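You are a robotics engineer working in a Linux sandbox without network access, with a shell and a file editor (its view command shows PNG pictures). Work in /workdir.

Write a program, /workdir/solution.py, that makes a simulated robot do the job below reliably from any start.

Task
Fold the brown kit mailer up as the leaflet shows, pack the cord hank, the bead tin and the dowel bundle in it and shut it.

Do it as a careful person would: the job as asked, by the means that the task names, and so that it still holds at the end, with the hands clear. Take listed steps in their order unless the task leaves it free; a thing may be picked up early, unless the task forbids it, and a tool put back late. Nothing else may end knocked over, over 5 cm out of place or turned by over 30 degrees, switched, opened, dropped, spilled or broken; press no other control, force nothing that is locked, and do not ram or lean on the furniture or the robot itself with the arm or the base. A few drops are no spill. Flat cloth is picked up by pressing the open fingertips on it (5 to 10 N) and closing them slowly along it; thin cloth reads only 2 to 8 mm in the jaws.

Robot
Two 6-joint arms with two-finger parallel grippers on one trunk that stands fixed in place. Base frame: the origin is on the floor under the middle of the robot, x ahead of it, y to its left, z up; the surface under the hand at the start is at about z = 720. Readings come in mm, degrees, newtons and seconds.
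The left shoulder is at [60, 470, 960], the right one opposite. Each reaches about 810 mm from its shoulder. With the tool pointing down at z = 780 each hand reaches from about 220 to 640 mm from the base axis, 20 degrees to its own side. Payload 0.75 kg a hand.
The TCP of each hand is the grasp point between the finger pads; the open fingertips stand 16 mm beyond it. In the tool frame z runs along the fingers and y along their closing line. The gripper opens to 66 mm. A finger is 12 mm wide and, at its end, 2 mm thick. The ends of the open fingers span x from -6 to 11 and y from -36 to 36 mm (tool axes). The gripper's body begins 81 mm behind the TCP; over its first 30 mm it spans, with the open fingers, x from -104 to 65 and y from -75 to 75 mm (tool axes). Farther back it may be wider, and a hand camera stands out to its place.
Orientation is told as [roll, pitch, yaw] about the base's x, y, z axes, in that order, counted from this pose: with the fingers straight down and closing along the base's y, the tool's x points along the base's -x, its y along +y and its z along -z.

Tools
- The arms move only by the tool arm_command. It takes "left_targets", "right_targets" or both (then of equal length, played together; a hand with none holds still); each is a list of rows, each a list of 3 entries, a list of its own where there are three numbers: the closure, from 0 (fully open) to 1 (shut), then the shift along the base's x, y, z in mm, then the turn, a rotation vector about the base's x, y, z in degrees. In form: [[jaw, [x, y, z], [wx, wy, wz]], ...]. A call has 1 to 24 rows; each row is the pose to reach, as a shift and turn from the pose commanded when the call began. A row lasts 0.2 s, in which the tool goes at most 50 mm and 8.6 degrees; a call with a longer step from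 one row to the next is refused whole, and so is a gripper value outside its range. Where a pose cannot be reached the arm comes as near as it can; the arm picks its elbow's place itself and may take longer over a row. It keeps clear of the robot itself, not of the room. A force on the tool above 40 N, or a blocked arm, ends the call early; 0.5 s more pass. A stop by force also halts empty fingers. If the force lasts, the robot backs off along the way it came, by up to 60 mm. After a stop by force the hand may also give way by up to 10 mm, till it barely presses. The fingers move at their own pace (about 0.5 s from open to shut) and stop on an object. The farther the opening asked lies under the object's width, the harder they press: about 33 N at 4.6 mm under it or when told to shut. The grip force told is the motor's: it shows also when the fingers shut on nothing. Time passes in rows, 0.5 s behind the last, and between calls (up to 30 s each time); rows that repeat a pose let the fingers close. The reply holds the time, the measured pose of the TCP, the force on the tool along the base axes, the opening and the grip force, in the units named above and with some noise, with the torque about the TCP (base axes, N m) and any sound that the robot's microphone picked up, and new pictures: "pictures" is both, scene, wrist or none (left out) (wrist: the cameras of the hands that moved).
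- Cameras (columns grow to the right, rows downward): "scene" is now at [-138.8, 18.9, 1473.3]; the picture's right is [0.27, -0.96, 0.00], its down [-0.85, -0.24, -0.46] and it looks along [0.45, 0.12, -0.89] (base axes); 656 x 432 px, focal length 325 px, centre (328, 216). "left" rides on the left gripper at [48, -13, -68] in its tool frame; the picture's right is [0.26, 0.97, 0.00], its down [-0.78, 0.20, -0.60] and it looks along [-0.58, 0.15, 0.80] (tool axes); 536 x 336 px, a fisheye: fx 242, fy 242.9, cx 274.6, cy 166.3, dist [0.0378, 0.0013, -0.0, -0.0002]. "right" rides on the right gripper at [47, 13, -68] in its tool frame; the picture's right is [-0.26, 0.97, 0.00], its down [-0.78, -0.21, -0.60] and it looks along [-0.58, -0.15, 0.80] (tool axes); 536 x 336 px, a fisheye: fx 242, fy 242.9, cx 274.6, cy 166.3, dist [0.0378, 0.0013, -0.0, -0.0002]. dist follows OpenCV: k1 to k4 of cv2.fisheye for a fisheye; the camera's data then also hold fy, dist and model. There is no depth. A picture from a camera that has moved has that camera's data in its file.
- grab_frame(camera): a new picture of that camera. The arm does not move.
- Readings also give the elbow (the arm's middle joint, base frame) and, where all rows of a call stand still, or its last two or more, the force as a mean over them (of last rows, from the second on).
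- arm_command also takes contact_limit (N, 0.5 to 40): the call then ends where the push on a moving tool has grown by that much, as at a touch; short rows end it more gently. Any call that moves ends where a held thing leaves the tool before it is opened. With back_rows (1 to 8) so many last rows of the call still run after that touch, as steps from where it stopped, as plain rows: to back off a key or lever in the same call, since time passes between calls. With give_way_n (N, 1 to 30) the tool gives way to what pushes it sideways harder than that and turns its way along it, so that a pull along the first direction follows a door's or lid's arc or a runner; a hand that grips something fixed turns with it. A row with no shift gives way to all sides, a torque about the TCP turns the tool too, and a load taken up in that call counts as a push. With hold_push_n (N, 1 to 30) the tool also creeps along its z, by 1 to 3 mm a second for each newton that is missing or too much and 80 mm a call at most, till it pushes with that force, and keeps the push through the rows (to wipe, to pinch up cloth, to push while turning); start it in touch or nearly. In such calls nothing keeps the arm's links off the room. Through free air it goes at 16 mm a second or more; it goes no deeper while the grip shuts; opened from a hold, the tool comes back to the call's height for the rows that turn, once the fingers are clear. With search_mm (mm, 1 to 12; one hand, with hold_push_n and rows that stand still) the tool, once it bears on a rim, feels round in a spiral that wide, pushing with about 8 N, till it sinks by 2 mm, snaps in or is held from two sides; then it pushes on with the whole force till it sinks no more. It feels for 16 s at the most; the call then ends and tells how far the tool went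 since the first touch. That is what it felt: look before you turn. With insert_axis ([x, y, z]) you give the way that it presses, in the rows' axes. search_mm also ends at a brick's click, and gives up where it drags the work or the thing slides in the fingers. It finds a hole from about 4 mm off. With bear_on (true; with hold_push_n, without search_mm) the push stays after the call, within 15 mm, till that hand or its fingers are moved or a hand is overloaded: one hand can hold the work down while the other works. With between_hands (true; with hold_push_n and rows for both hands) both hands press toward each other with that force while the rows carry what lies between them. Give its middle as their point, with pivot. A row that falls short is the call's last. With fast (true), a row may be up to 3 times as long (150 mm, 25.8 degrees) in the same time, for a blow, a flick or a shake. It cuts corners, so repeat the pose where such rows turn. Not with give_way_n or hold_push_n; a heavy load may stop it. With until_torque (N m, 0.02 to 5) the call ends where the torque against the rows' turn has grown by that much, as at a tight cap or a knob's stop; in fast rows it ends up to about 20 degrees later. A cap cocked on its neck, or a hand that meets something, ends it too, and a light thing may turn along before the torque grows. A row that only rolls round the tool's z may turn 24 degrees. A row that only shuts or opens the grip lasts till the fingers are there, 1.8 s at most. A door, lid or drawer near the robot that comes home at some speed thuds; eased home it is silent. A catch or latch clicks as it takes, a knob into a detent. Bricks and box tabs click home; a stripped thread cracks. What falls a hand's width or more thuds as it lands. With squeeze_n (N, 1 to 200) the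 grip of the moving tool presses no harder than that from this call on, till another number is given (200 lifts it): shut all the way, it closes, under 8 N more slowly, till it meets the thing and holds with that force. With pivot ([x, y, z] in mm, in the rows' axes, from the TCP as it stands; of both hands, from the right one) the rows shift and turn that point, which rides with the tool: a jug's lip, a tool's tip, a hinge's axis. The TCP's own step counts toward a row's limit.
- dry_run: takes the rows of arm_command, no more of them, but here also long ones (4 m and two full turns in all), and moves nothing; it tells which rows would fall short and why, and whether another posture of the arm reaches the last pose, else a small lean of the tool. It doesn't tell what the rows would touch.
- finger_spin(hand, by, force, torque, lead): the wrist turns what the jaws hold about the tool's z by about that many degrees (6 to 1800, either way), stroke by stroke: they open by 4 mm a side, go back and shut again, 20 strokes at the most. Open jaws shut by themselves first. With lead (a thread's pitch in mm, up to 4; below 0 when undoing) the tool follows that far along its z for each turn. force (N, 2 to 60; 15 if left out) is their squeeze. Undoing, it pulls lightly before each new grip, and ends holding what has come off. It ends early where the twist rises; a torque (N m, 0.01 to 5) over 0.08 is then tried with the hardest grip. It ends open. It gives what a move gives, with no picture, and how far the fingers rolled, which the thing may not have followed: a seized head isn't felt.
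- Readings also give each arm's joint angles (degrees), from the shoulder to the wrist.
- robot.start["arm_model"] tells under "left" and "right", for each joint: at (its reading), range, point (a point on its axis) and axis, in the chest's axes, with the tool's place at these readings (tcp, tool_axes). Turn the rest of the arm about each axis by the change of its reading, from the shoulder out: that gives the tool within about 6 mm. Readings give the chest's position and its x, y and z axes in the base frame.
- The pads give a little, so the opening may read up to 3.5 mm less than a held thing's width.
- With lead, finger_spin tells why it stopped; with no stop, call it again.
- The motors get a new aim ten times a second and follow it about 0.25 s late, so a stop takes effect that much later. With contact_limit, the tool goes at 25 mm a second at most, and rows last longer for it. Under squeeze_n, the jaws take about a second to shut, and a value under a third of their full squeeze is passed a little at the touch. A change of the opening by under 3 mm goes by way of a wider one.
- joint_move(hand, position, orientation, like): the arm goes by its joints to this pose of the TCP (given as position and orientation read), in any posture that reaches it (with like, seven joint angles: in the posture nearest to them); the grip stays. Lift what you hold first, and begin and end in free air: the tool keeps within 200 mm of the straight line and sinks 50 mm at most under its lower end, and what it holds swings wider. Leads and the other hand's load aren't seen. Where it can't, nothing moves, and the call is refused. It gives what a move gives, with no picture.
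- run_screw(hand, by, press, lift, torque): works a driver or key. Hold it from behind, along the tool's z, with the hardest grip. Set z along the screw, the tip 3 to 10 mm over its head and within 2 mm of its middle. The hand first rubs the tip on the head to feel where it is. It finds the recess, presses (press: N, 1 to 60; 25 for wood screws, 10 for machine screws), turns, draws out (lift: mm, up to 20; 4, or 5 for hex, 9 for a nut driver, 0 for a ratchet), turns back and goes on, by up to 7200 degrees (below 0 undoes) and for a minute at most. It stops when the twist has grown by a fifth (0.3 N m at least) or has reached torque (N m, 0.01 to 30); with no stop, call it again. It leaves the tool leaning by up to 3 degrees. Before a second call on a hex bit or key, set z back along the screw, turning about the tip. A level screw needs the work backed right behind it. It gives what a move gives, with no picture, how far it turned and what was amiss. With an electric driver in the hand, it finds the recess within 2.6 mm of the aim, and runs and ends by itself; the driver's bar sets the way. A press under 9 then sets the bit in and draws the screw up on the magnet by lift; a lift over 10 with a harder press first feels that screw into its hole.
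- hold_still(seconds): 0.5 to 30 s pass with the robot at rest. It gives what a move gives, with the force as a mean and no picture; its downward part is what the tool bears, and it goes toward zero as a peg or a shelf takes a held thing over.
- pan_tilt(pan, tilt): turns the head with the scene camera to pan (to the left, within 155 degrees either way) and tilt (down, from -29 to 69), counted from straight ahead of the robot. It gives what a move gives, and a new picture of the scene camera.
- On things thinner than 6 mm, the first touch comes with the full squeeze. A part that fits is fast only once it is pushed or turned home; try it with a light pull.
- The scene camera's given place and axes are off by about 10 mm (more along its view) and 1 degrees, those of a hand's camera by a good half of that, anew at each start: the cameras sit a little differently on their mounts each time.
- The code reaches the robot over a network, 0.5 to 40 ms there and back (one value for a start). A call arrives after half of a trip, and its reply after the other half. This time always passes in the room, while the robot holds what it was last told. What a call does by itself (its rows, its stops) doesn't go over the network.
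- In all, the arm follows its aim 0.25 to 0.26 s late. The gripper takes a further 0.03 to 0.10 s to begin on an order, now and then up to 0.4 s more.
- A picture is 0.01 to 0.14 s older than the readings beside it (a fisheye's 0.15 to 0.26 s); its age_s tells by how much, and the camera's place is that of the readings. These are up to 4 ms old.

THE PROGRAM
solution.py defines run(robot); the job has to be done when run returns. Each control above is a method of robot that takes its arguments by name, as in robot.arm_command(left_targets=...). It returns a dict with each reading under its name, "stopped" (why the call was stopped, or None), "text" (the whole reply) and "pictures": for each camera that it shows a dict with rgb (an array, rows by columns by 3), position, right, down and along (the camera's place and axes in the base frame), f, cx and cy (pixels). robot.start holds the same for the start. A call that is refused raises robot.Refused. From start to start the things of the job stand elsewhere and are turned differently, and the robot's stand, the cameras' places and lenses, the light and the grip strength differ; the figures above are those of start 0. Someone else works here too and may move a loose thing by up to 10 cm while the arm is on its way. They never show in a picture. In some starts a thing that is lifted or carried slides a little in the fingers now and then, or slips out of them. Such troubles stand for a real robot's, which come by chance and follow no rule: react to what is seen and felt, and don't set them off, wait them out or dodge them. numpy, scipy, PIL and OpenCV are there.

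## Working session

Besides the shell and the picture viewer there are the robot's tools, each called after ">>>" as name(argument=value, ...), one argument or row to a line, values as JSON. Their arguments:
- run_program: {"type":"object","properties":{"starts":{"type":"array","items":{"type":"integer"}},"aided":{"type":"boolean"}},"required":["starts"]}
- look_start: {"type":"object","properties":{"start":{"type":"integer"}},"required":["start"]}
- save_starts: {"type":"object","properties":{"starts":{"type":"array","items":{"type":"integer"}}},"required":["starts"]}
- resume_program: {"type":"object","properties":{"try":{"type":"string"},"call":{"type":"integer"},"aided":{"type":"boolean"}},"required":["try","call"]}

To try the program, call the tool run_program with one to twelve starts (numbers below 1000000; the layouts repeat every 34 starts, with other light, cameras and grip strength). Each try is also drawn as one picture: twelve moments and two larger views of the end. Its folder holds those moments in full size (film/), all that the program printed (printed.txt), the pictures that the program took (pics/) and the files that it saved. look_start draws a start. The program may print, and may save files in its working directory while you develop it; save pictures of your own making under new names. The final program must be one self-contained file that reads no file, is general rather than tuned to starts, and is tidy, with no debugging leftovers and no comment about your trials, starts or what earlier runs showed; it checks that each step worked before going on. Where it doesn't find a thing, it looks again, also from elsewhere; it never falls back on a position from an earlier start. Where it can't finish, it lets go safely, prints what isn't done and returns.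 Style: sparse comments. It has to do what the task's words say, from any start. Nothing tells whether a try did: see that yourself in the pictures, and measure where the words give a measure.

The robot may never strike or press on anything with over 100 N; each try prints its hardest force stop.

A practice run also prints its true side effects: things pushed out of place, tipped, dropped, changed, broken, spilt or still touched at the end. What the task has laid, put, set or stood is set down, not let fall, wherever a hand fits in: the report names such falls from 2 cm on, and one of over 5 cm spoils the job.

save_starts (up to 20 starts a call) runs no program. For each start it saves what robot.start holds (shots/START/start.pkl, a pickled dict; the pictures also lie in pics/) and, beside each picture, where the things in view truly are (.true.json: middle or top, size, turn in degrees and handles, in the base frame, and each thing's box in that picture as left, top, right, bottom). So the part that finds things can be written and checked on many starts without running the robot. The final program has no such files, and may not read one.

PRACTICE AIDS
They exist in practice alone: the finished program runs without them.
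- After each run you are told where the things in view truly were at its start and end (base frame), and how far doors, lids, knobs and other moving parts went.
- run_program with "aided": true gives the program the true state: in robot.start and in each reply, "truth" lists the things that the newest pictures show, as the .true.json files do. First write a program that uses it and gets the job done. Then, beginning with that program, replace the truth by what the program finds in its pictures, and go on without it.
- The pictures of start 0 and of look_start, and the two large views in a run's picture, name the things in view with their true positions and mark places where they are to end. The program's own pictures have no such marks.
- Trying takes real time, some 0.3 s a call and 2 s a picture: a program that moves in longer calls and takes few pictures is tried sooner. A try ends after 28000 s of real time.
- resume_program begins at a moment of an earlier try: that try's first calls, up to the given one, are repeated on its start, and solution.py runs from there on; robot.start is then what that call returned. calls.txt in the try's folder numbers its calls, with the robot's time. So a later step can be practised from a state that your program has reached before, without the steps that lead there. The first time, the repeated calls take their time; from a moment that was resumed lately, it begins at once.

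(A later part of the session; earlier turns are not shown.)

```bash
cd /workdir; cat dev/harness.py; cat dev/o.sh dev/lg.py tmp/ed.py; cat old/lib1.py
```

```text
import pickle, base64, zlib, traceback, sys, time
np.set_printoptions(precision=1, suppress=True, linewidth=200)
def note(*a):
    with open('out.txt', 'a') as f: f.write(' '.join(map(str, a)) + '\n')
def panel_name(n):
    n = n.replace('brown kit mailer', '').strip()
    return n.replace('outer wall', 'outer').replace('wall top', 'top').replace('inner wall', 'inner').replace(' wall', '').replace(' flap', '').replace('lid wing', 'wing')
def short(n):
    return {'front':'F','back':'B','lid':'Lid','tuck':'Tk'}.get(n) or n.replace('left ','l').replace('right ','r').replace('front ear','FE').replace('back ear','BE').replace('outer','O').replace('top','T').replace('inner','I').replace('wing','W')
def print(*a):
    note('PRINT', *a)
class Spy:
    def __init__(s, robot):
        s._r, s.start, s.Refused, s.n, s.log, s.truth, s.J, s.clock = robot, robot.start, robot.Refused, 0, [], {}, None, 0
        s.see(robot.start)
    def see(s, r):
        for t in r.get('truth') or []: s.truth[t['name']] = dict(t, call=s.n)
    def __getattr__(s, k):
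        def call(**kw):
            r = getattr(s._r, k)(**kw); s.n += 1; s.see(r); s.clock = r.get('clock', s.clock)
            f, where = sys._getframe(1), []
            while f:
                if f.f_code.co_name not in ('send','move','go','call','run','<lambda>','<module>','<listcomp>','ensure','handle','wait','look','dev_run') and f.f_code.co_filename == sys._getframe(0).f_code.co_filename: where.append('%s:%d' % (f.f_code.co_name, f.f_lineno))
                f = f.f_back
            J, tips = s.J, {}
            if J and J.box and 'left_position' in r:
                for h in SIDE:
                    a = J.hands[h]; tips[h] = (J.box.local(a.pose(inverse(h, *read_pose(r, h)))[0]), J.box.local(a.pose(a.aim)[0]), np.array(r.get(h + '_mean force', r[h + '_contact_force'])) @ J.box.R, r[h + '_finger_gap'], h + '_targets' in kw)
            ex = [l for l in r['text'].split('\n') if not l.startswith(('left_','right_','chest','head','clock','right joints','left joints','stops so far','taken','picture'))]
            s.log.append(dict(n=s.n, k=k, where=where, tips=tips, ex=ex, truth={t['name']: t for t in r.get('truth') or []}, clock=s.clock, box=J.box.values() if J and J.box else None,
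                              joints={h: dict(q=inverse(h, *read_pose(r, h)), aim=a.aim.copy(), lead=a.lead.copy(), push=a.push.copy(), drift=a.drift.copy(), moved=h + '_targets' in kw, rows=len(kw.get(h + '_targets', ()))) for h, a in J.hands.arms.items()} if J and 'left_position' in r else None))
            if ex and any(ex): note('   !!', s.n, where[:3], ex)
            return r
        return call
def pack_view(v):
    d = {k: x for k, x in v.__dict__.items() if k not in ('rgb', 'red', 'brown', 'arm', 'data') and not k.startswith('_')}
    d['arm'] = dict(v.arm.__dict__) if v.arm else None
    d['data'] = dict(v.data, rgb=cv2.imencode('.png', np.asarray(v.data['rgb'], np.uint8))[1])
    return d
class Dev(Job):
    shift, stage = np.zeros(3), 0
    def true_box(s):
        t = s.robot.truth.get('brown kit mailer')
        return None if t is None else vec(t['centre'][0], t['centre'][1], t['yaw'] + 90) + s.shift
    def true_angles(s, since=6):
        return {panel_name(n): t['now'] for n, t in s.robot.truth.items() if 'now' in t and 'mailer' in n and t['call'] >= s.robot.n - since}
    def true_place(s, name):
        t = s.robot.truth.get(name)
        return None if t is None else vec(t['centre'][0], t['centre'][1], t['yaw']) + s.shift
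    def record(s, kind, views, **more):
        pickle.dump(dict(views=[pack_view(v) for v in views], truth=s.robot.truth, n=s.robot.n, shift=s.shift, box=s.box.values(), angles=dict(s.angles),
                         places={k: p.values() for k, p in s.places.items()}, hands={h: dict(s.hands[h].__dict__) for h in SIDE}, scene_pose=s.scene_pose, **more),
                    open('%s_%03d.pkl' % (kind, s.robot.n), 'wb'))
    def calibrate(s):
        views = Job.calibrate(s)
        s.shift = np.zeros(3)
        if s.true_box() is not None: s.shift = s.box.values() - s.true_box()
        note('calibrated', s.box.values(), 'shift', s.shift)
        return views
    def fit(s, views, changed):
        s.record('box', views, changed=changed)
        true = s.true_angles()
        if 'b' in SEEING:
            t0 = time.process_time(); box, angles = Job.fit(s, views, changed); t0 = time.process_time() - t0
            note('%3d seen' % s.robot.n, box.values(), 'err', box.values() - s.true_box() if s.robot.truth else '', '%.1fs' % t0,
                 ' '.join('%s=%.0f%s' % (short(k), a, '(%.0f)' % true[k] if k in true else '') for k, a in angles.items() if k in changed or abs(a - true.get(k, a)) > 4))
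            return box, angles
        angles = dict(s.angles, **true)
        note('%3d true' % s.robot.n, s.true_box(), ' '.join('%s=%.0f' % (short(k), a) for k, a in angles.items() if k in changed or (k in true and abs(a - s.angles[k]) > 2)), 'unseen:', [short(k) for k in changed if k not in true])
        return Frame(*s.true_box()), angles
    def observe(s, *changed, hands=SIDE):
        Job.observe(s, *changed, hands=hands)
        if len(hands) == 2: s.checkpoint()
    def survey(s, views):
        if 'i' in SEEING:
            s.record('survey0', views); Job.survey(s, views)
            for name in SIZES: note('   survey', name, s.places[name].values(), s.true_place(name))
            return
        for h in SIDE: views += s.views({h: Way(vec(340, 270 * SIDE[h], 980), attitude(SIDE[h], 0, 0, 0), 66)})
        views.append(s.look_down()); s.record('survey', views)
        for name in SIZES: s.places[name] = Frame(*s.true_place(name))
        s.clutter = np.array([(327, 500, TABLE)] + [(*(t['centre'][:2] + s.shift[:2]), TABLE) for n, t in s.robot.truth.items() if 'peg' in n])
        s.far = max(s.far, max(footprint(n, p)[:, 0].max() for n, p in s.places.items()))
    def locate(s, name, views):
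        if 'i' in SEEING:
            s.record('thing', views, name=name); Job.locate(s, name, views)
            note('%3d locate' % s.robot.n, name, s.places[name].values(), s.true_place(name)); return
        views = views or [s.look_down()]
        s.record('thing', views, name=name); s.places[name] = Frame(*s.true_place(name)); note('%3d place' % s.robot.n, name, s.places[name].values())
    def checkpoint(s):
        s.robot.saved[s.robot.n] = zlib.compress(pickle.dumps(freeze({k: v for k, v in s.__dict__.items() if k not in ('robot', 'hands')}) | {'arms': {h: s.hands[h].__dict__ for h in SIDE}, 'TRUTH': s.robot.truth}))
        pickle.dump(s.robot.saved, open('cps.pkl', 'wb'))
def freeze(o):
    if isinstance(o, Frame): return ('FRAME', o.values())
    if isinstance(o, dict): return {k: freeze(v) for k, v in o.items()}
    if isinstance(o, tuple): return tuple(freeze(v) for v in o)
    return o
def thaw(o):
    if isinstance(o, tuple) and len(o) == 2 and isinstance(o[0], str) and o[0] == 'FRAME': return Frame(*o[1])
    if isinstance(o, dict): return {k: thaw(v) for k, v in o.items()}
    if isinstance(o, tuple): return tuple(thaw(v) for v in o)
    return o
def run(robot):
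    if RESUME: robot.start['pictures'] = {h: dict(position=[0,0,0], right=[1,0,0], down=[0,1,0], along=[0,0,1]) for h in SIDE}
    spy = Spy(robot); spy.saved = {}; J = spy.J = Dev(spy); t0 = time.time()
    if RESUME:
        spy.n = RESUME[0]; st = pickle.loads(zlib.decompress(base64.b64decode(RESUME[1])))
        for h in SIDE: J.hands[h].__dict__.update(st['arms'][h])
        spy.truth = dict(st.pop('TRUTH'), **spy.truth); del st['arms']; J.__dict__.update(thaw(st))
    try:
        if 'main' in globals(): main(J)
        else:
            for J.stage in range(J.stage, min(LAST + 1, len(Job.STEPS))):
                note('== %s  call %d clock %.0f real %.0f' % (Job.STEPS[J.stage][0], spy.n, spy.clock, time.time() - t0))
                Job.STEPS[J.stage][1](J)
                if J.stage == 0: J.stage = 1; J.checkpoint()
            note('== END call %d clock %.0f real %.0f' % (spy.n, spy.clock, time.time() - t0))
    except Trouble as t: note('GAVE UP', t)
    except Exception: note(traceback.format_exc())
    pickle.dump(spy.log, open('log.pkl', 'wb'))
#!/bin/bash
for d in /workdir/runs/$1*; do echo "#### $(basename $d)"; sed -E 's/ +/ /g; s/\(the readings are from after the stop\).*//; s/ unseen: \[\]//; s/, approached as far as the arm can//' $d/out.txt | grep -v '^== ' | cut -c1-${2:-200}; tail -1 $d/out.txt | grep '^== '; done
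#!/usr/bin/env python3
"lg.py run from to [angles regex]: call by call"
import sys,glob,pickle,re,numpy as np
np.set_printoptions(precision=1,suppress=True,linewidth=200)
src=open('/workdir/dev/harness.py').read(); exec(src[src.index('def panel_name'):src.index('def print')])
d=sorted(glob.glob('/workdir/runs/%s*'%sys.argv[1]))[-1]; a,b=int(sys.argv[2]),int(sys.argv[3]); pat=sys.argv[4] if len(sys.argv)>4 else '.'
for e in pickle.load(open(d+'/log.pkl','rb')):
    if not a<=e['n']<=b: continue
    s='%d %s'%(e['n'],'<'.join(w if i==0 or 1 else w for i,w in enumerate([w for w in e['where'] if not w.startswith(('reach','views','lift'))][:1])))
    for h,(p,aim,f,gap,moved) in e['tips'].items():
        if moved or e['k']=='hold_still': s+=' %s(%.0f %.0f %.1f)e(%.0f %.0f %.0f)f(%.0f %.0f %.0f)g%.0f'%(h[0].upper(),*p,*(p-aim),*f,gap)
    t=e['truth'].get('brown kit mailer')
    if t: s+=' box %d %d %d %d/%d'%(*t['centre'],t['yaw']+90,t['tilt'])
    for n,t in sorted(e['truth'].items()):
        k=short(panel_name(n)) if 'now' in t else ''.join(w[0] for w in n.split())
        if 'now' in t and re.fullmatch(pat,k) and abs(t['now'])>.6: s+=' %s=%.0f'%(k,t['now'])
        elif 'now' not in t and pat!='.' and re.fullmatch(pat,k): s+=' %s=%s'%(k,(*map(int,t['centre']),int(t['yaw']),int(t['tilt'])))
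    print(s,*[x for x in e['ex'] if x])
def sub(f,a,b,n=1):
    f='/workdir/'+(f if '/' in f else 'src/'+[x for x in __import__('os').listdir('/workdir/src') if x.startswith(f)][0])
    s=open(f).read(); assert s.count(a)==n,(f,a,s.count(a)); open(f,'w').write(s.replace(a,b))
def between(f,a,b,new):
    f='/workdir/'+(f if '/' in f else 'src/'+[x for x in __import__('os').listdir('/workdir/src') if x.startswith(f)][0])
    s=open(f).read(); i=s.index(a); j=s.index(b,i) if b else len(s); open(f,'w').write(s[:i]+new+s[j:])
OUT=vec(0,1,0)
def tip(J,h,finger=None):
    A=J.hands[h]; p,R=A.pose(); fl=vec(1,SIDE[h],1)
    if finger is not None: p=p+R[:,1]*np.sign(R[:,1]@(J.box.R@(fl*finger)))*A.jaw/2
    return J.box.local(p)*fl
def hold(J,h,at,lean,pitch=0,roll=0,f=14,high=30,brace=(0,0)):
    H=J.hands; P=J.pose
    H.go(h,P(h,(at[0],at[1],high),lean,pitch,roll),P(h,(at[0],at[1],10),lean,pitch,roll),free=True)
    H.go(h,P(h,(at[0],at[1],3),lean,pitch,roll),P(h,(at[0],at[1],3),lean,pitch,roll,push=(0,0,-f)),P(h,(at[0],at[1],3),lean,pitch,roll,push=(*brace,-f)),step=4); tell(J,'hold')
def lift(J,h,by=(0,0,30),jaw=None):
    w=J.hands[h].here(); w=w._replace(push=np.zeros(3))
    J.hands.go(h,w,w._replace(p=w.p+J.box.R@(vec(1,SIDE[h],1)*by),jaw=jaw),step=20)
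def wait(J,s): J.hands.take(J.robot.hold_still(seconds=s))
def pry(J,h,hinge,u,L,att,top,f=8,jaw=56,brace=None):
    H=J.hands; hinge=vec(*hinge,0); u=vec(*u,0)
    def F(r,z,push=np.zeros(3)): return J.pose(h,hinge+r*u+z*UP,*att,jaw=jaw,push=push,finger=u)
    def where():
        p=tip(J,h,u)-hinge; return p@u,p[2]
    H.go(h,F(L+13,40),F(L+12,7),free=True)
    z,z0=7,where()[1]
    while z>-14:
        z-=3; H.go(h,F(L+12,z)); was,z0=z0,where()[1]; note('      down',z,'%.1f'%z0,H[h].force)
        if was-z0<1.2 and z0<3: break
    H.go(h,F(L,z+1.5),F(L-10,z+1.5),step=5); r,z1=where(); note('   slid %.1f %.1f'%(r,z1),H[h].force)
    H.go(h,F(r,z0,-4*UP-f*u)); r,z=where(); note('   edge %.1f %.1f'%(r,z),H[h].force)
    if abs(r-L)>6: return None
    L,z0=r,z
    def G(a,t):
        r,n=u*cos(a)+UP*sin(a),UP*cos(a)-u*sin(a)
        return F(L*cos(a),z0+L*sin(a),-f*r+t*n)
    a,t=0,2.5; first=[G(0,0)]
    for k in range(12):
        d=min(18,top+3-a)
        if not H.go(h,*first,*[G(a+d*s,t) for s in (1/3,2/3,1)],step=30): return None
        first=[]
        r,z=where(); b=atan2(z-z0,r); r=np.hypot(r,z-z0); slack=5+a/4
        tell(J,'arc%d'%(a+d)); note('      angle %.0f r %.1f t %.1f'%(b,r-L,t))
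        t=np.clip(t+.08*(a+d-b)-.4,0,5); a=b
        if a>top-4 or r<L-slack: break
    return a if r>L-slack else None
def cheat(J,off=(8.4,.7,.4)):
    b=true_box(J)
    if b is not None: old=J.box.values(); J.box=Frame(*(b+off)); note('   cheat',old,J.box.values())
def drag(J,goal,at=(0,150),f=9,att=(25,0,0)):
    H=J.hands; P=J.pose
    H.move({h:[P(h,(*at,50),*att),P(h,(*at,10),*att)] for h in SIDE},free=True)
    H.move({h:[P(h,(*at,3),*att),P(h,(*at,3),*att,push=(0,0,-f))] for h in SIDE},step=4); tell(J,'press')
    spots=np.array([J.box.local(H[h].pose()[0]) for h in SIDE]); aim=goal.values()
    for k in range(4):
        J.box=Frame(*aim)
        H.move({h:[P(h,(s[0],abs(s[1]),3),*att,push=(0,0,-f))] for h,s in zip(SIDE,spots)},step=8,swing=3)
        now=np.array([H[h].pose()[0] for h in SIDE]); d,d0=now[0]-now[1],spots[0]-spots[1]
        yaw=atan2(d[1],d[0])-atan2(d0[1],d0[0]); c=now.mean(0)-rz(yaw)@spots.mean(0)
        J.box=Frame(c[0],c[1],yaw); tell(J,'drag'); note('    ',J.box.values())
        miss=goal.values()-J.box.values()
        if np.abs(miss*(1,1,2)).max()<3: break
        aim=aim+.8*miss
    H.move({h:[Way(*H[h].pose(),0,vec(0,0,-f)),Way(*H[h].pose(),0),Way(H[h].pose()[0]+25*UP,H[h].pose()[1],0)] for h in SIDE},step=12); tell(J,'dragged')
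def station(J,**atts):
    J.hands.swing({h:J.pose(h,(-30,215,140),*a) for h,a in atts.items()})
def pinch(J,h,panel,at,angs,toward,jaw=0,push=(0,0,0),back=0,up=0):
    "fingertips either side of a panel's point (flat coords, y toward the hand); tool axis nearest to toward (mirrored); up: roll hint"
    fl=vec(1,SIDE[h],1); p,R=folded(angs)[panel]; n=R[:,2]; z=fl*toward; z=unit(z-(z@n)*n)
    y=n*(-SIDE[h] if up==0 else SIDE[h])
    return Way(J.box(p+R@vec(at[0],at[1]*SIDE[h],1.4)-back*z),J.box.R@np.c_[np.cross(y,z),y,z],jaw,J.box.R@(fl*push))
def say(J,h,tag):
    tell(J,tag); note('       gap',J.hands[h].gap,J.robot.last[h+'_grasp_force'])
def side_wall(J,h):
    H=J.hands; P=J.pose; o=OTHER[h]
    H.swing({o:P(o,(0,70,130),15,10,180,0),h:P(h,(0,215,70),6,0,0,56)})
    hold(J,o,(0,36),15,10,180,f=17,high=90)
    a=pry(J,h,(0,155),(0,1),58,(6,0,0),66,f=8)
    if not a: raise Trouble('pry')
    lift(J,h,(0,14,8))
    H.go(h,P(h,(0,235,50),30,0,0,0),P(h,(0,215,8),45,0,0),free=True)
    def A(b,r=75): return P(h,(0,93.2+r*cos(b),1.4+r*sin(b)),np.interp(b,[10,85],[46,62]),0,0,push=2*vec(0,-sin(b),cos(b)))
    H.go(h,P(h,(0,172,6),45,0,0),*[A(b) for b in (10,25,40,55,70,85,97)],step=12); tell(J,'b97')
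    def T(y,z,fy=0,fz=0): return P(h,(0,y,z),62,0,0,push=(0,-fy,-fz))
    f=2
    while tip(J,h)[1]>85 and f<5:
        f+=1; H.go(h,T(83,75,f),step=3); tell(J,'more')
    for w in ((82,68,3,3),(81,63,3,10),(80,59,3,18),(80,58,3,22)):
        H.go(h,T(*w),step=3); tell(J,'press')
    wait(J,2); tell(J,'pressed')
    H.go(h,T(82,60,1,2),T(84,68),T(110,78),T(150,85),step=20); tell(J,'off')
    def O(y,z,jaw,lean,pitch,fy=0,fz=0): return P(h,(-4,y,z),lean,pitch,0,jaw,push=(0,-fy,-fz),finger=OUT)
    H.go(h,O(165,50,60,45,0),O(142,34,60,45,0),free=True)
    def B(b,r=46): return O(93.2+r*cos(b)+1.4*sin(b),1.4+r*sin(b),60,45,0,2.5*sin(b),-2.5*cos(b))
    H.go(h,B(50),B(65),B(80),B(89),step=10); tell(J,'up')
    H.go(h,O(96,47,46,22,0,2),O(96,40,40,15,14,2),O(96,32,36,13,22,2,1),O(96,34,22,7,22,1.5),O(95,42,12,3,22,1),step=8,swing=5,squeeze_n=35); say(J,h,'rolled')
    def C(z,jaw=0,d=0): return P(h,(-4,90.3,z),2,22,0,jaw,push=(0,0,-d))
    H.go(h,C(45,10)); H.go(h,C(45),rest=3); say(J,h,'shut')
    H.go(h,C(43,0,8),C(38,0,14),C(30,0,18),C(20,0,18),C(14,0,18),step=3); say(J,h,'drawn')
    H.go(h,C(22),C(22,26),rest=1); H.go(h,C(85,26)); say(J,h,'open')
    def D(z,d=0): return P(h,(-4,88,z),8,22,0,0,push=(0,0,-d))
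    H.go(h,D(85),D(68),free=True)
    H.heard=''; H.go(h,D(62,8),D(62,16),D(62,26),step=3,rest=4); say(J,h,'top')
    H.go(h,D(62),D(90)); lift(J,o,(0,10,90)); tell(J,'done')
SIZES={'cord hank':(84,41,20),'bead tin':(44,44,20),'dowel bundle':(110,25,17)}
OPEN={'front':85,'back':85,**{h+' '+n:90 for h in SIDE for n in ('front ear','back ear','outer','top','inner')},'right wing':20}
def true_item(J,name,off=(8.4,.7,.4)):
    if name not in truth(J): J.hands.look('scene')
    t=truth(J)[name]; return vec(t['centre'][0]+off[0],t['centre'][1]+off[1],t['yaw'])
def pack(J,name,h,at,roll,lean,pitch):
    H=J.hands; P=J.pose; x,y,yaw=true_item(J,name); L,W,Z=SIZES[name]; round_=L==W
    level=attitude(SIDE[h],lean,pitch if round_ else 0,roll); there=vec(x,y,TABLE+5)
    opts=[rz(a)@level for a in (range(0,360,15) if round_ else (yaw-90,yaw+90))]; note([H[h].joints(there+90*UP,R) for R in opts[:2]])
    end=H[h].joints(*P(h,(*at,100),lean,pitch,roll)[:2])
    tree=cKDTree(card_points(J.box,OPEN))
    def room(R): return min(tree.query(hand_points(Way(there+z*UP,R,min(66,W+30))))[0].min() for z in (0,45,90))
    R=max(opts,key=lambda R:min(H[h].margin(there,R),H[h].margin(there+90*UP,R),room(R)-8,25)-.03*np.abs(H[h].joints(there,R)-end).max()); note('room',room(R))
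    H.swing({h:Way(there+vec(-60,60*SIDE[h],130),R,min(66,W+30))}); H.go(h,Way(there+60*UP,R),free=True); H.go(h,Way(there+30*UP,R),free=True); H.settle([h]); H.go(h,Way(there,R),free=True); tell(J,'at')
    H.go(h,Way(there,R,0),rest=3,squeeze_n=18); say(J,h,'grip'); H.carrying=True
    H.go(h,Way(there+30*UP,R),Way(there+vec(0,30*SIDE[h],40),R)); H.swing({h:P(h,(-30,260,90),lean,pitch,roll,0)}); H.go(h,P(h,(-30,150,95),lean,pitch,roll),P(h,(at[0]-25,at[1],95),lean,pitch,roll),free=True); H.settle([h]); say(J,h,'over')
    z=9+(0 if round_ else W/2*sin(pitch))
    H.go(h,P(h,(at[0]-10,at[1],60),lean,pitch,roll),P(h,(*at,z),lean,pitch,roll),free=True,step=20); say(J,h,'down'); H.carrying=False
    H.go(h,P(h,(*at,z),lean,pitch,roll,W+7),rest=2)
    H.go(h,P(h,(at[0]-10,at[1],60),lean,pitch,roll,None),P(h,(at[0]-25,at[1],95),lean,pitch,roll,None),P(h,(-50,230,120),lean,pitch,roll,None)); tell(J,'out')
    H.swing({h:P(h,(-60,280,200),10,0,0,66)}); H.look('scene')
    t=truth(J).get(name); b=Frame(*true_box(J)); note('   ',name,t and (b.local(vec(*t['centre'])),t['yaw']-b.yaw,t['tilt']))
def tuck_grip(J,h,ang,jaw=0,back=0,beta=28,at=(247,62),push=(0,0,0)):
    u=folded(ang)['tuck'][1][:,0]
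    return pinch(J,h,'tuck',at,ang,-cos(beta)*OUT-sin(beta)*u,jaw,push,back,up=1)
def grab_wall(J,h):
    H=J.hands; P=J.pose
    def G(z,jaw,y=90,f=0): return P(h,(-22,y,z),0,22,180,jaw,push=(0,0,-f))
    H.swing({h:G(130,30,190)}); H.go(h,G(100,30),G(75,30),free=True); H.settle([h]); H.go(h,G(44,30),free=True); H.go(h,G(44,0),rest=3,squeeze_n=20); H.go(h,G(44,0,f=8)); say(J,h,'grabbed')
def drop_wall(J,h):
    H=J.hands; w=H[h].here()._replace(push=np.zeros(3)); H.go(h,w,w._replace(jaw=28),rest=2); H.go(h,w._replace(p=w.p+J.box.R@vec(-12,0,45),jaw=28),J.pose(h,(-60,200,140),8,22,180,28))
def fold_tuck(J,h,A,top=135):
    H=J.hands
    def T(t,jaw=0,back=0): return tuck_grip(J,h,dict(A,tuck=t),jaw,back,21)
    H.swing({h:T(0,44,90)}); H.go(h,T(0,44,30),free=True); H.settle([h]); H.go(h,T(0,44),free=True); H.go(h,T(0),rest=3,squeeze_n=33); say(J,h,'pinched')
    for part in ((15,30,45),(60,75,90),(105,120,top)):
        H.go(h,*[T(t) for t in part]); say(J,h,'t%d'%part[-1])
    wait(J,2); H.go(h,*[T(t) for t in (120,105,90,78)]); tell(J,'back'); H.go(h,T(78,30),rest=2); H.go(h,T(78,30,70)); tell(J,'off')
def fold_wing(J,h,A,top=135):
    H=J.hands; n=h+' wing'
    def W(e,f=1.5,d=38,off=2):
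        p,R=folded(dict(A,**{n:e}))[n]; q=(p+R@vec(172,SIDE[h]*(82+d),-off))*vec(1,SIDE[h],1)
        return J.pose(h,q,65,0,180,0,push=f*R[:,2]*vec(1,SIDE[h],1))
    H.swing({h:W(0,0,120,25)}); H.go(h,W(0,0,38,22),free=True)
    for part in ((0,20,45),(65,90),(110,130,top)):
        H.go(h,*[W(e) for e in part],step=15); tell(J,'w%d'%part[-1])
    wait(J,3); H.go(h,*[W(e,0) for e in (125,100,75)],W(75,0,38,60),step=25); tell(J,'off')
def vee(J,h,eps,theta,s=30,lam=60,y=55,B=86,extra=0):
    hinge=vec(54+58*cos(B),y,1.4+58*sin(B)); corner=hinge+104.7*vec(-cos(eps),0,sin(eps)); half=(180-theta)/2; b=vec(cos(eps+half),0,-sin(eps+half))
    fl=vec(1,SIDE[h],1); z=fl*(cos(lam)*b-sin(lam)*OUT); c=-vec(sin(eps+half),0,cos(eps+half))*SIDE[h]
    return Way(J.box(fl*(corner+s*cos(half)*b)),J.box.R@np.c_[np.cross(c,z),c,z],2*s*sin(half)+3.5+extra)
def grab_wall(J,h):
    H=J.hands; P=J.pose
    def G(z,y=79,f=0): return P(h,(-15,y,z),60,0,180,0,push=(0,-f/6,-f))
    H.swing({h:G(110,170)}); H.go(h,G(90,90),G(72),free=True); H.go(h,G(60),G(60,f=18),step=4); say(J,h,'grabbed')
def drop_wall(J,h):
    H=J.hands; w=H[h].here()._replace(push=np.zeros(3)); H.go(h,w,w._replace(p=w.p+20*UP),J.pose(h,(-40,190,110),60,0,180,0),step=25)
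def fold_wing(J,h,A,top=135):
    H=J.hands; n=h+' wing'
    def W(e,f=1,d=39,off=2):
        p,R=folded(dict(A,**{n:e}))[n]; q=(p+R@vec(164,SIDE[h]*(82+d),-off))*vec(1,SIDE[h],1)
        q[0]-=f*cos(e)*(22 if e<90 else 6)
        return J.pose(h,q,65,0,180,0,push=2*f*R[:,2]*vec(1,SIDE[h],1))
    H.swing({h:W(0,0,120,25)}); H.go(h,W(0,0,39,22),free=True)
    for part in ((0,20),(45,),(65,90),(110,125),(top,)):
        H.go(h,*[W(e) for e in part],step=15); tell(J,'w%d'%part[-1])
    wait(J,3); H.go(h,*[W(e,0) for e in (125,100,75)],W(75,0,38,60),step=25); tell(J,'off')
def grab_wall(J,h):
    H=J.hands; P=J.pose
    def G(z,jaw,y=-25,f=0): return P(h,(-57,y,z),28,4,-90,jaw,push=(0,0,-f))
    H.swing({h:G(120,30,150)}); H.go(h,G(100,30,10),G(72,30,-10),free=True); H.settle([h]); H.go(h,G(39,30),free=True); H.go(h,G(39,0),rest=3,squeeze_n=33); H.go(h,G(39,0,f=15)); say(J,h,'grabbed')
def drop_wall(J,h):
    H=J.hands; w=H[h].here()._replace(push=np.zeros(3)); H.go(h,w,w._replace(jaw=26),rest=2); H.go(h,w._replace(p=w.p-60*w.R[:,2],jaw=26),J.pose(h,(-60,170,130),28,4,-90,26))
```

```bash
cd /workdir; ls runs | tail -12; ls runs/067_start7 runs/067_start7/film | head -70; dev/o.sh 067 160
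```

```text
063_start30
064_start15
064_start30
065_start15
065_start3
065_start30
066_start15
066_start30
067_start15
067_start23
067_start30
067_start7
runs/067_start7:
box_041.pkl
box_054.pkl
box_080.pkl
box_088.pkl
box_101.pkl
box_136.pkl
box_154.pkl
box_170.pkl
box_190.pkl
box_211.pkl
box_222.pkl
box_233.pkl
box_245.pkl
box_267.pkl
calls.txt
cps.pkl
film
film.png
log.pkl
out.txt
pics
printed.txt
solution.py
survey_014.pkl
thing_015.pkl
thing_025.pkl

runs/067_start7/film:
00_0s.png
01_35s.png
02_70s.png
03_87s.png
04_123s.png
05_166s.png
06_231s.png
07_319s.png
08_417s.png
09_456s.png
10_524s.png
11_568s.png
#### 067_start15
calibrated [ 265.1 -135.1 -18.1] shift [ 2.1 -5.1 -0.1]
 14 place cord hank [ 406.1 166.9 -134.1]
PRINT move the cord hank out of the way: the cord hank is not in the fingers
 22 true [ 265.1 -135.1 -18.1]
 23 place cord hank [ 331.1 148.9 -133.1]
 24 place cord hank [ 331.1 148.9 -133.1]
 !! 31 ['put:1188', 'park:1257', 'clear_table:1309'] ['stopped in row 3 (left hand): the force on the tool passed its limit at 47 N 
PRINT move the cord hank out of the way: stopped in row 3 (left hand): the force on the tool passed its limit at 47 N 
 35 true [ 265.1 -135.1 -18.1]
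 36 place cord hank [ 327.1 258.9 -179.1]
 38 place bead tin [482.1 16.9 37.9]
 55 true [306.1 -32.1 0.9]
 79 true [308.1 -34.1 0.9] B=34 Lid=8 rW=17
 87 true [399.1 -20.1 0.9]
100 true [399.1 -19.1 0.9] B=85 Lid=10 rW=17
138 true [403.1 -17.1 0.9] F=89 B=81 lFE=-18 rFE=-13
157 true [382.1 -14.1 -6.1] B=84 lT=-1 rFE=-13 rBE=10
 !! 166 ['reach:260', 'turn_ears:961', 'turn_in_ears:1336'] ["right hand out of reach: row 4 (row 4: the arm would meet the robot's body; short by 14.0 mm and 2
PRINT turn in the right ears: an arm fell short
171 true [361.1 -9.1 -13.1] rFE=-13 rBE=13
 !! 181 ['reach:260', 'turn_ears:961', 'turn_in_ears:1336'] ["right hand out of reach: row 1 (row 1: the arm would meet the robot's body; short by 19.0 mm and 3
PRINT turn in the right ears: an arm fell short
 !! 183 ['withdraw:710', 'turn_in_ears:1336'] ["right hand out of reach: row 3 (row 3: the arm would meet the robot's body; short by 19.0 mm and 0.0 degrees)"]
 !! 184 ['withdraw:710', 'turn_in_ears:1336'] ["right hand out of reach: row 3 (row 3: the arm would meet the robot's body; short by 19.0 mm and 0.0 degrees)"]
 !! 185 ['withdraw:710', 'turn_in_ears:1336'] ["right hand out of reach: row 3 (row 3: the arm would meet the robot's body; short by 22.0 mm and 0.0 degrees)"]
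 !! 186 ['travel:689', 'views:723', 'observe:728'] ["right hand out of reach: row 1 (row 1: the arm would meet the robot's body; short by 14.0 mm and 7.0 degree
GAVE UP an arm fell short
#### 067_start23
calibrated [282.9 141. -11.4] shift [0.9 3. 0.6]
 14 place dowel bundle [ 438.9 -187. 140.6]
 32 true [306.9 28. -0.4]
PRINT lift the lid: a flap slid off the right fingertip
 45 true [306.9 28. -0.4] B=-0 rW=5
 69 true [307.9 27. -0.4] B=35 Lid=8 rW=24
 77 true [399.9 21. 0.6]
 90 true [399.9 21. 0.6] B=85 lBE=-2 rBE=-2 rW=24
 !! 105 ['raise_front:927', 'raise_walls:1331'] ['stopped in row 6 (right hand): the force on the tool passed its limit at 40 N 
PRINT raise the front wall: stopped in row 6 (right hand): the force on the tool passed its limit at 40 N 
111 true [403.9 25. -0.4] F=0 B=81 rFE=5
144 true [406.9 27. 0.6] F=86 lFE=-8 rFE=-2
161 true [414.9 30. 3.6] F=73 lT=-1 rFE=92 rBE=71 rW=27
173 true [414.9 30. 3.6] B=76 rFE=92 rBE=83
195 true [414.9 29. 3.6] F=77 B=80 lFE=85 lBE=82
PRINT roll the right wall: the right inner wall did not roll over
224 true [414.9 30. 3.6] F=87 rFE=74 rO=0 rT=-1 rI=4
 !! 240 ['roll_side:998', 'roll_sides:1343'] ['stopped in row 6 (left hand): the force on the tool passed its limit at 40 N 
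PRINT roll the right wall: stopped in row 6 (left hand): the force on the tool passed its limit at 40 N 
245 true [420.9 37. 8.6] rO=1 rT=2 rI=16
PRINT roll the right wall: the right inner wall did not roll over
269 true [421.9 54. 6.6] F=72 B=66 rFE=86 rO=54 rT=27 rI=66 rW=50
PRINT roll the right wall: the right inner wall did not roll over
290 true [413.9 62. 2.6] rO=54 rT=27 rI=67
PRINT roll the right wall: the right inner wall did not roll over
311 true [405.9 68. -1.4] rO=54 rT=27 rI=68
GAVE UP could not roll the right wall
#### 067_start30
calibrated [299.5 157.8 -32.6] shift [-0.5 1.8 0.4]
 16 place dowel bundle [ 478.5 -191.2 166.4]
 35 true [297.5 45.8 -5.6]
 43 true [308.5 25.8 -1.6]
 69 true [309.5 23.8 -0.6] B=34 Lid=8 rW=17
 77 true [399.5 20.8 -0.6]
 90 true [398.5 21.8 -0.6] B=84 lBE=-2 rW=17
126 true [402.5 23.8 -0.6] F=86 lFE=-9 rFE=-3
145 true [383.5 25.8 -7.6] lT=-1 rFE=-3 rBE=9
 !! 154 ['reach:260', 'turn_ears:961', 'turn_in_ears:1336'] ["right hand out of reach: row 3 (row 3: the arm would meet the robot's body; short by 13.0 mm and 2
PRINT turn in the right ears: an arm fell short
159 true [382.5 25.8 -7.6] rFE=-3 rBE=86
 !! 161 ['travel:689', 'hold:695', 'turn_ears:960'] ["right hand out of reach: row 7 (row 7: the arm would meet the robot's body; short by 5.0 mm and 7.0 degree
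PRINT turn in the right ears: an arm fell short
 !! 163 ['withdraw:710', 'turn_in_ears:1336'] ["right hand out of reach: row 1 (row 1: the arm would meet the robot's body; short by 6.0 mm and 1.0 degrees)"]
167 true [382.5 25.8 -7.6] rFE=-3 rBE=86
 !! 169 ['travel:689', 'hold:695', 'turn_ears:960'] ["right hand out of reach: row 7 (row 7: the arm would meet the robot's body; short by 6.0 mm and 8.0 degree
PRINT turn in the right ears: an arm fell short
174 true [382.5 25.8 -7.6] rFE=-3 rBE=86
GAVE UP could not turn in the right ears
#### 067_start7
calibrated [310.3 -32.9 10.6] shift [3.3 4.1 0.6]
 15 place dowel bundle [ 451.3 -252.9 89.6]
 25 place cord hank [459.3 225.1 -75.4]
 41 true [310.3 -23.9 3.6]
PRINT lift the lid: a flap slid off the right fingertip
 54 true [311.3 -23.9 4.6] B=-0 rW=5
 80 true [312.3 -23.9 5.6] B=33 Lid=8 rW=18
 88 true [399.3 -18.9 -0.4]
101 true [398.3 -18.9 -0.4] B=84 rW=18
136 true [411.3 -13.9 3.6] F=89 B=81 lFE=-16 rFE=-12
154 true [391.3 -11.9 -3.4] B=84 lT=-1 rFE=-12 rBE=12 rW=14
170 true [389.3 -11.9 -3.4] F=79 B=75 rFE=82 rBE=85
190 true [389.3 -11.9 -3.4] B=79 lFE=84 lBE=84
 !! 206 ['roll_side:998', 'roll_sides:1343'] ['stopped in row 4 (left hand): the force on the tool passed its limit at 40 N 
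PRINT roll the right wall: stopped in row 4 (left hand): the force on the tool passed its limit at 40 N 
211 true [392.3 -6.9 -1.4] rO=0 rT=0 rI=20
 !! 217 ['roll_side:998', 'roll_sides:1343'] ['stopped in row 5 (left hand): the force on the tool passed its limit at 40 N 
PRINT roll the right wall: stopped in row 5 (left hand): the force on the tool passed its limit at 40 N 
222 true [396.3 0.1 0.6] rO=0 rT=0 rI=20
 !! 228 ['roll_side:998', 'roll_sides:1343'] ['stopped in row 5 (left hand): the force on the tool passed its limit at 40 N 
PRINT roll the right wall: stopped in row 5 (left hand): the force on the tool passed its limit at 40 N 
233 true [401.3 6.1 3.6] rO=0 rT=0 rI=20
 !! 240 ['roll_side:998', 'roll_sides:1343'] ['stopped in row 5 (left hand): the force on the tool passed its limit at 40 N 
PRINT roll the right wall: stopped in row 5 (left hand): the force on the tool passed its limit at 40 N 
245 true [405.3 14.1 7.6] rO=0 rT=-0 rI=20
 !! 262 ['roll_side:1015', 'roll_sides:1343'] ['stopped in row 6 (right hand): the force on the tool passed its limit at 40 N 
PRINT roll the right wall: stopped in row 6 (right hand): the force on the tool passed its limit at 40 N 
267 true [383.3 5.1 5.6] B=80 rO=51 rT=38 rI=69
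GAVE UP could not roll the right wall
```

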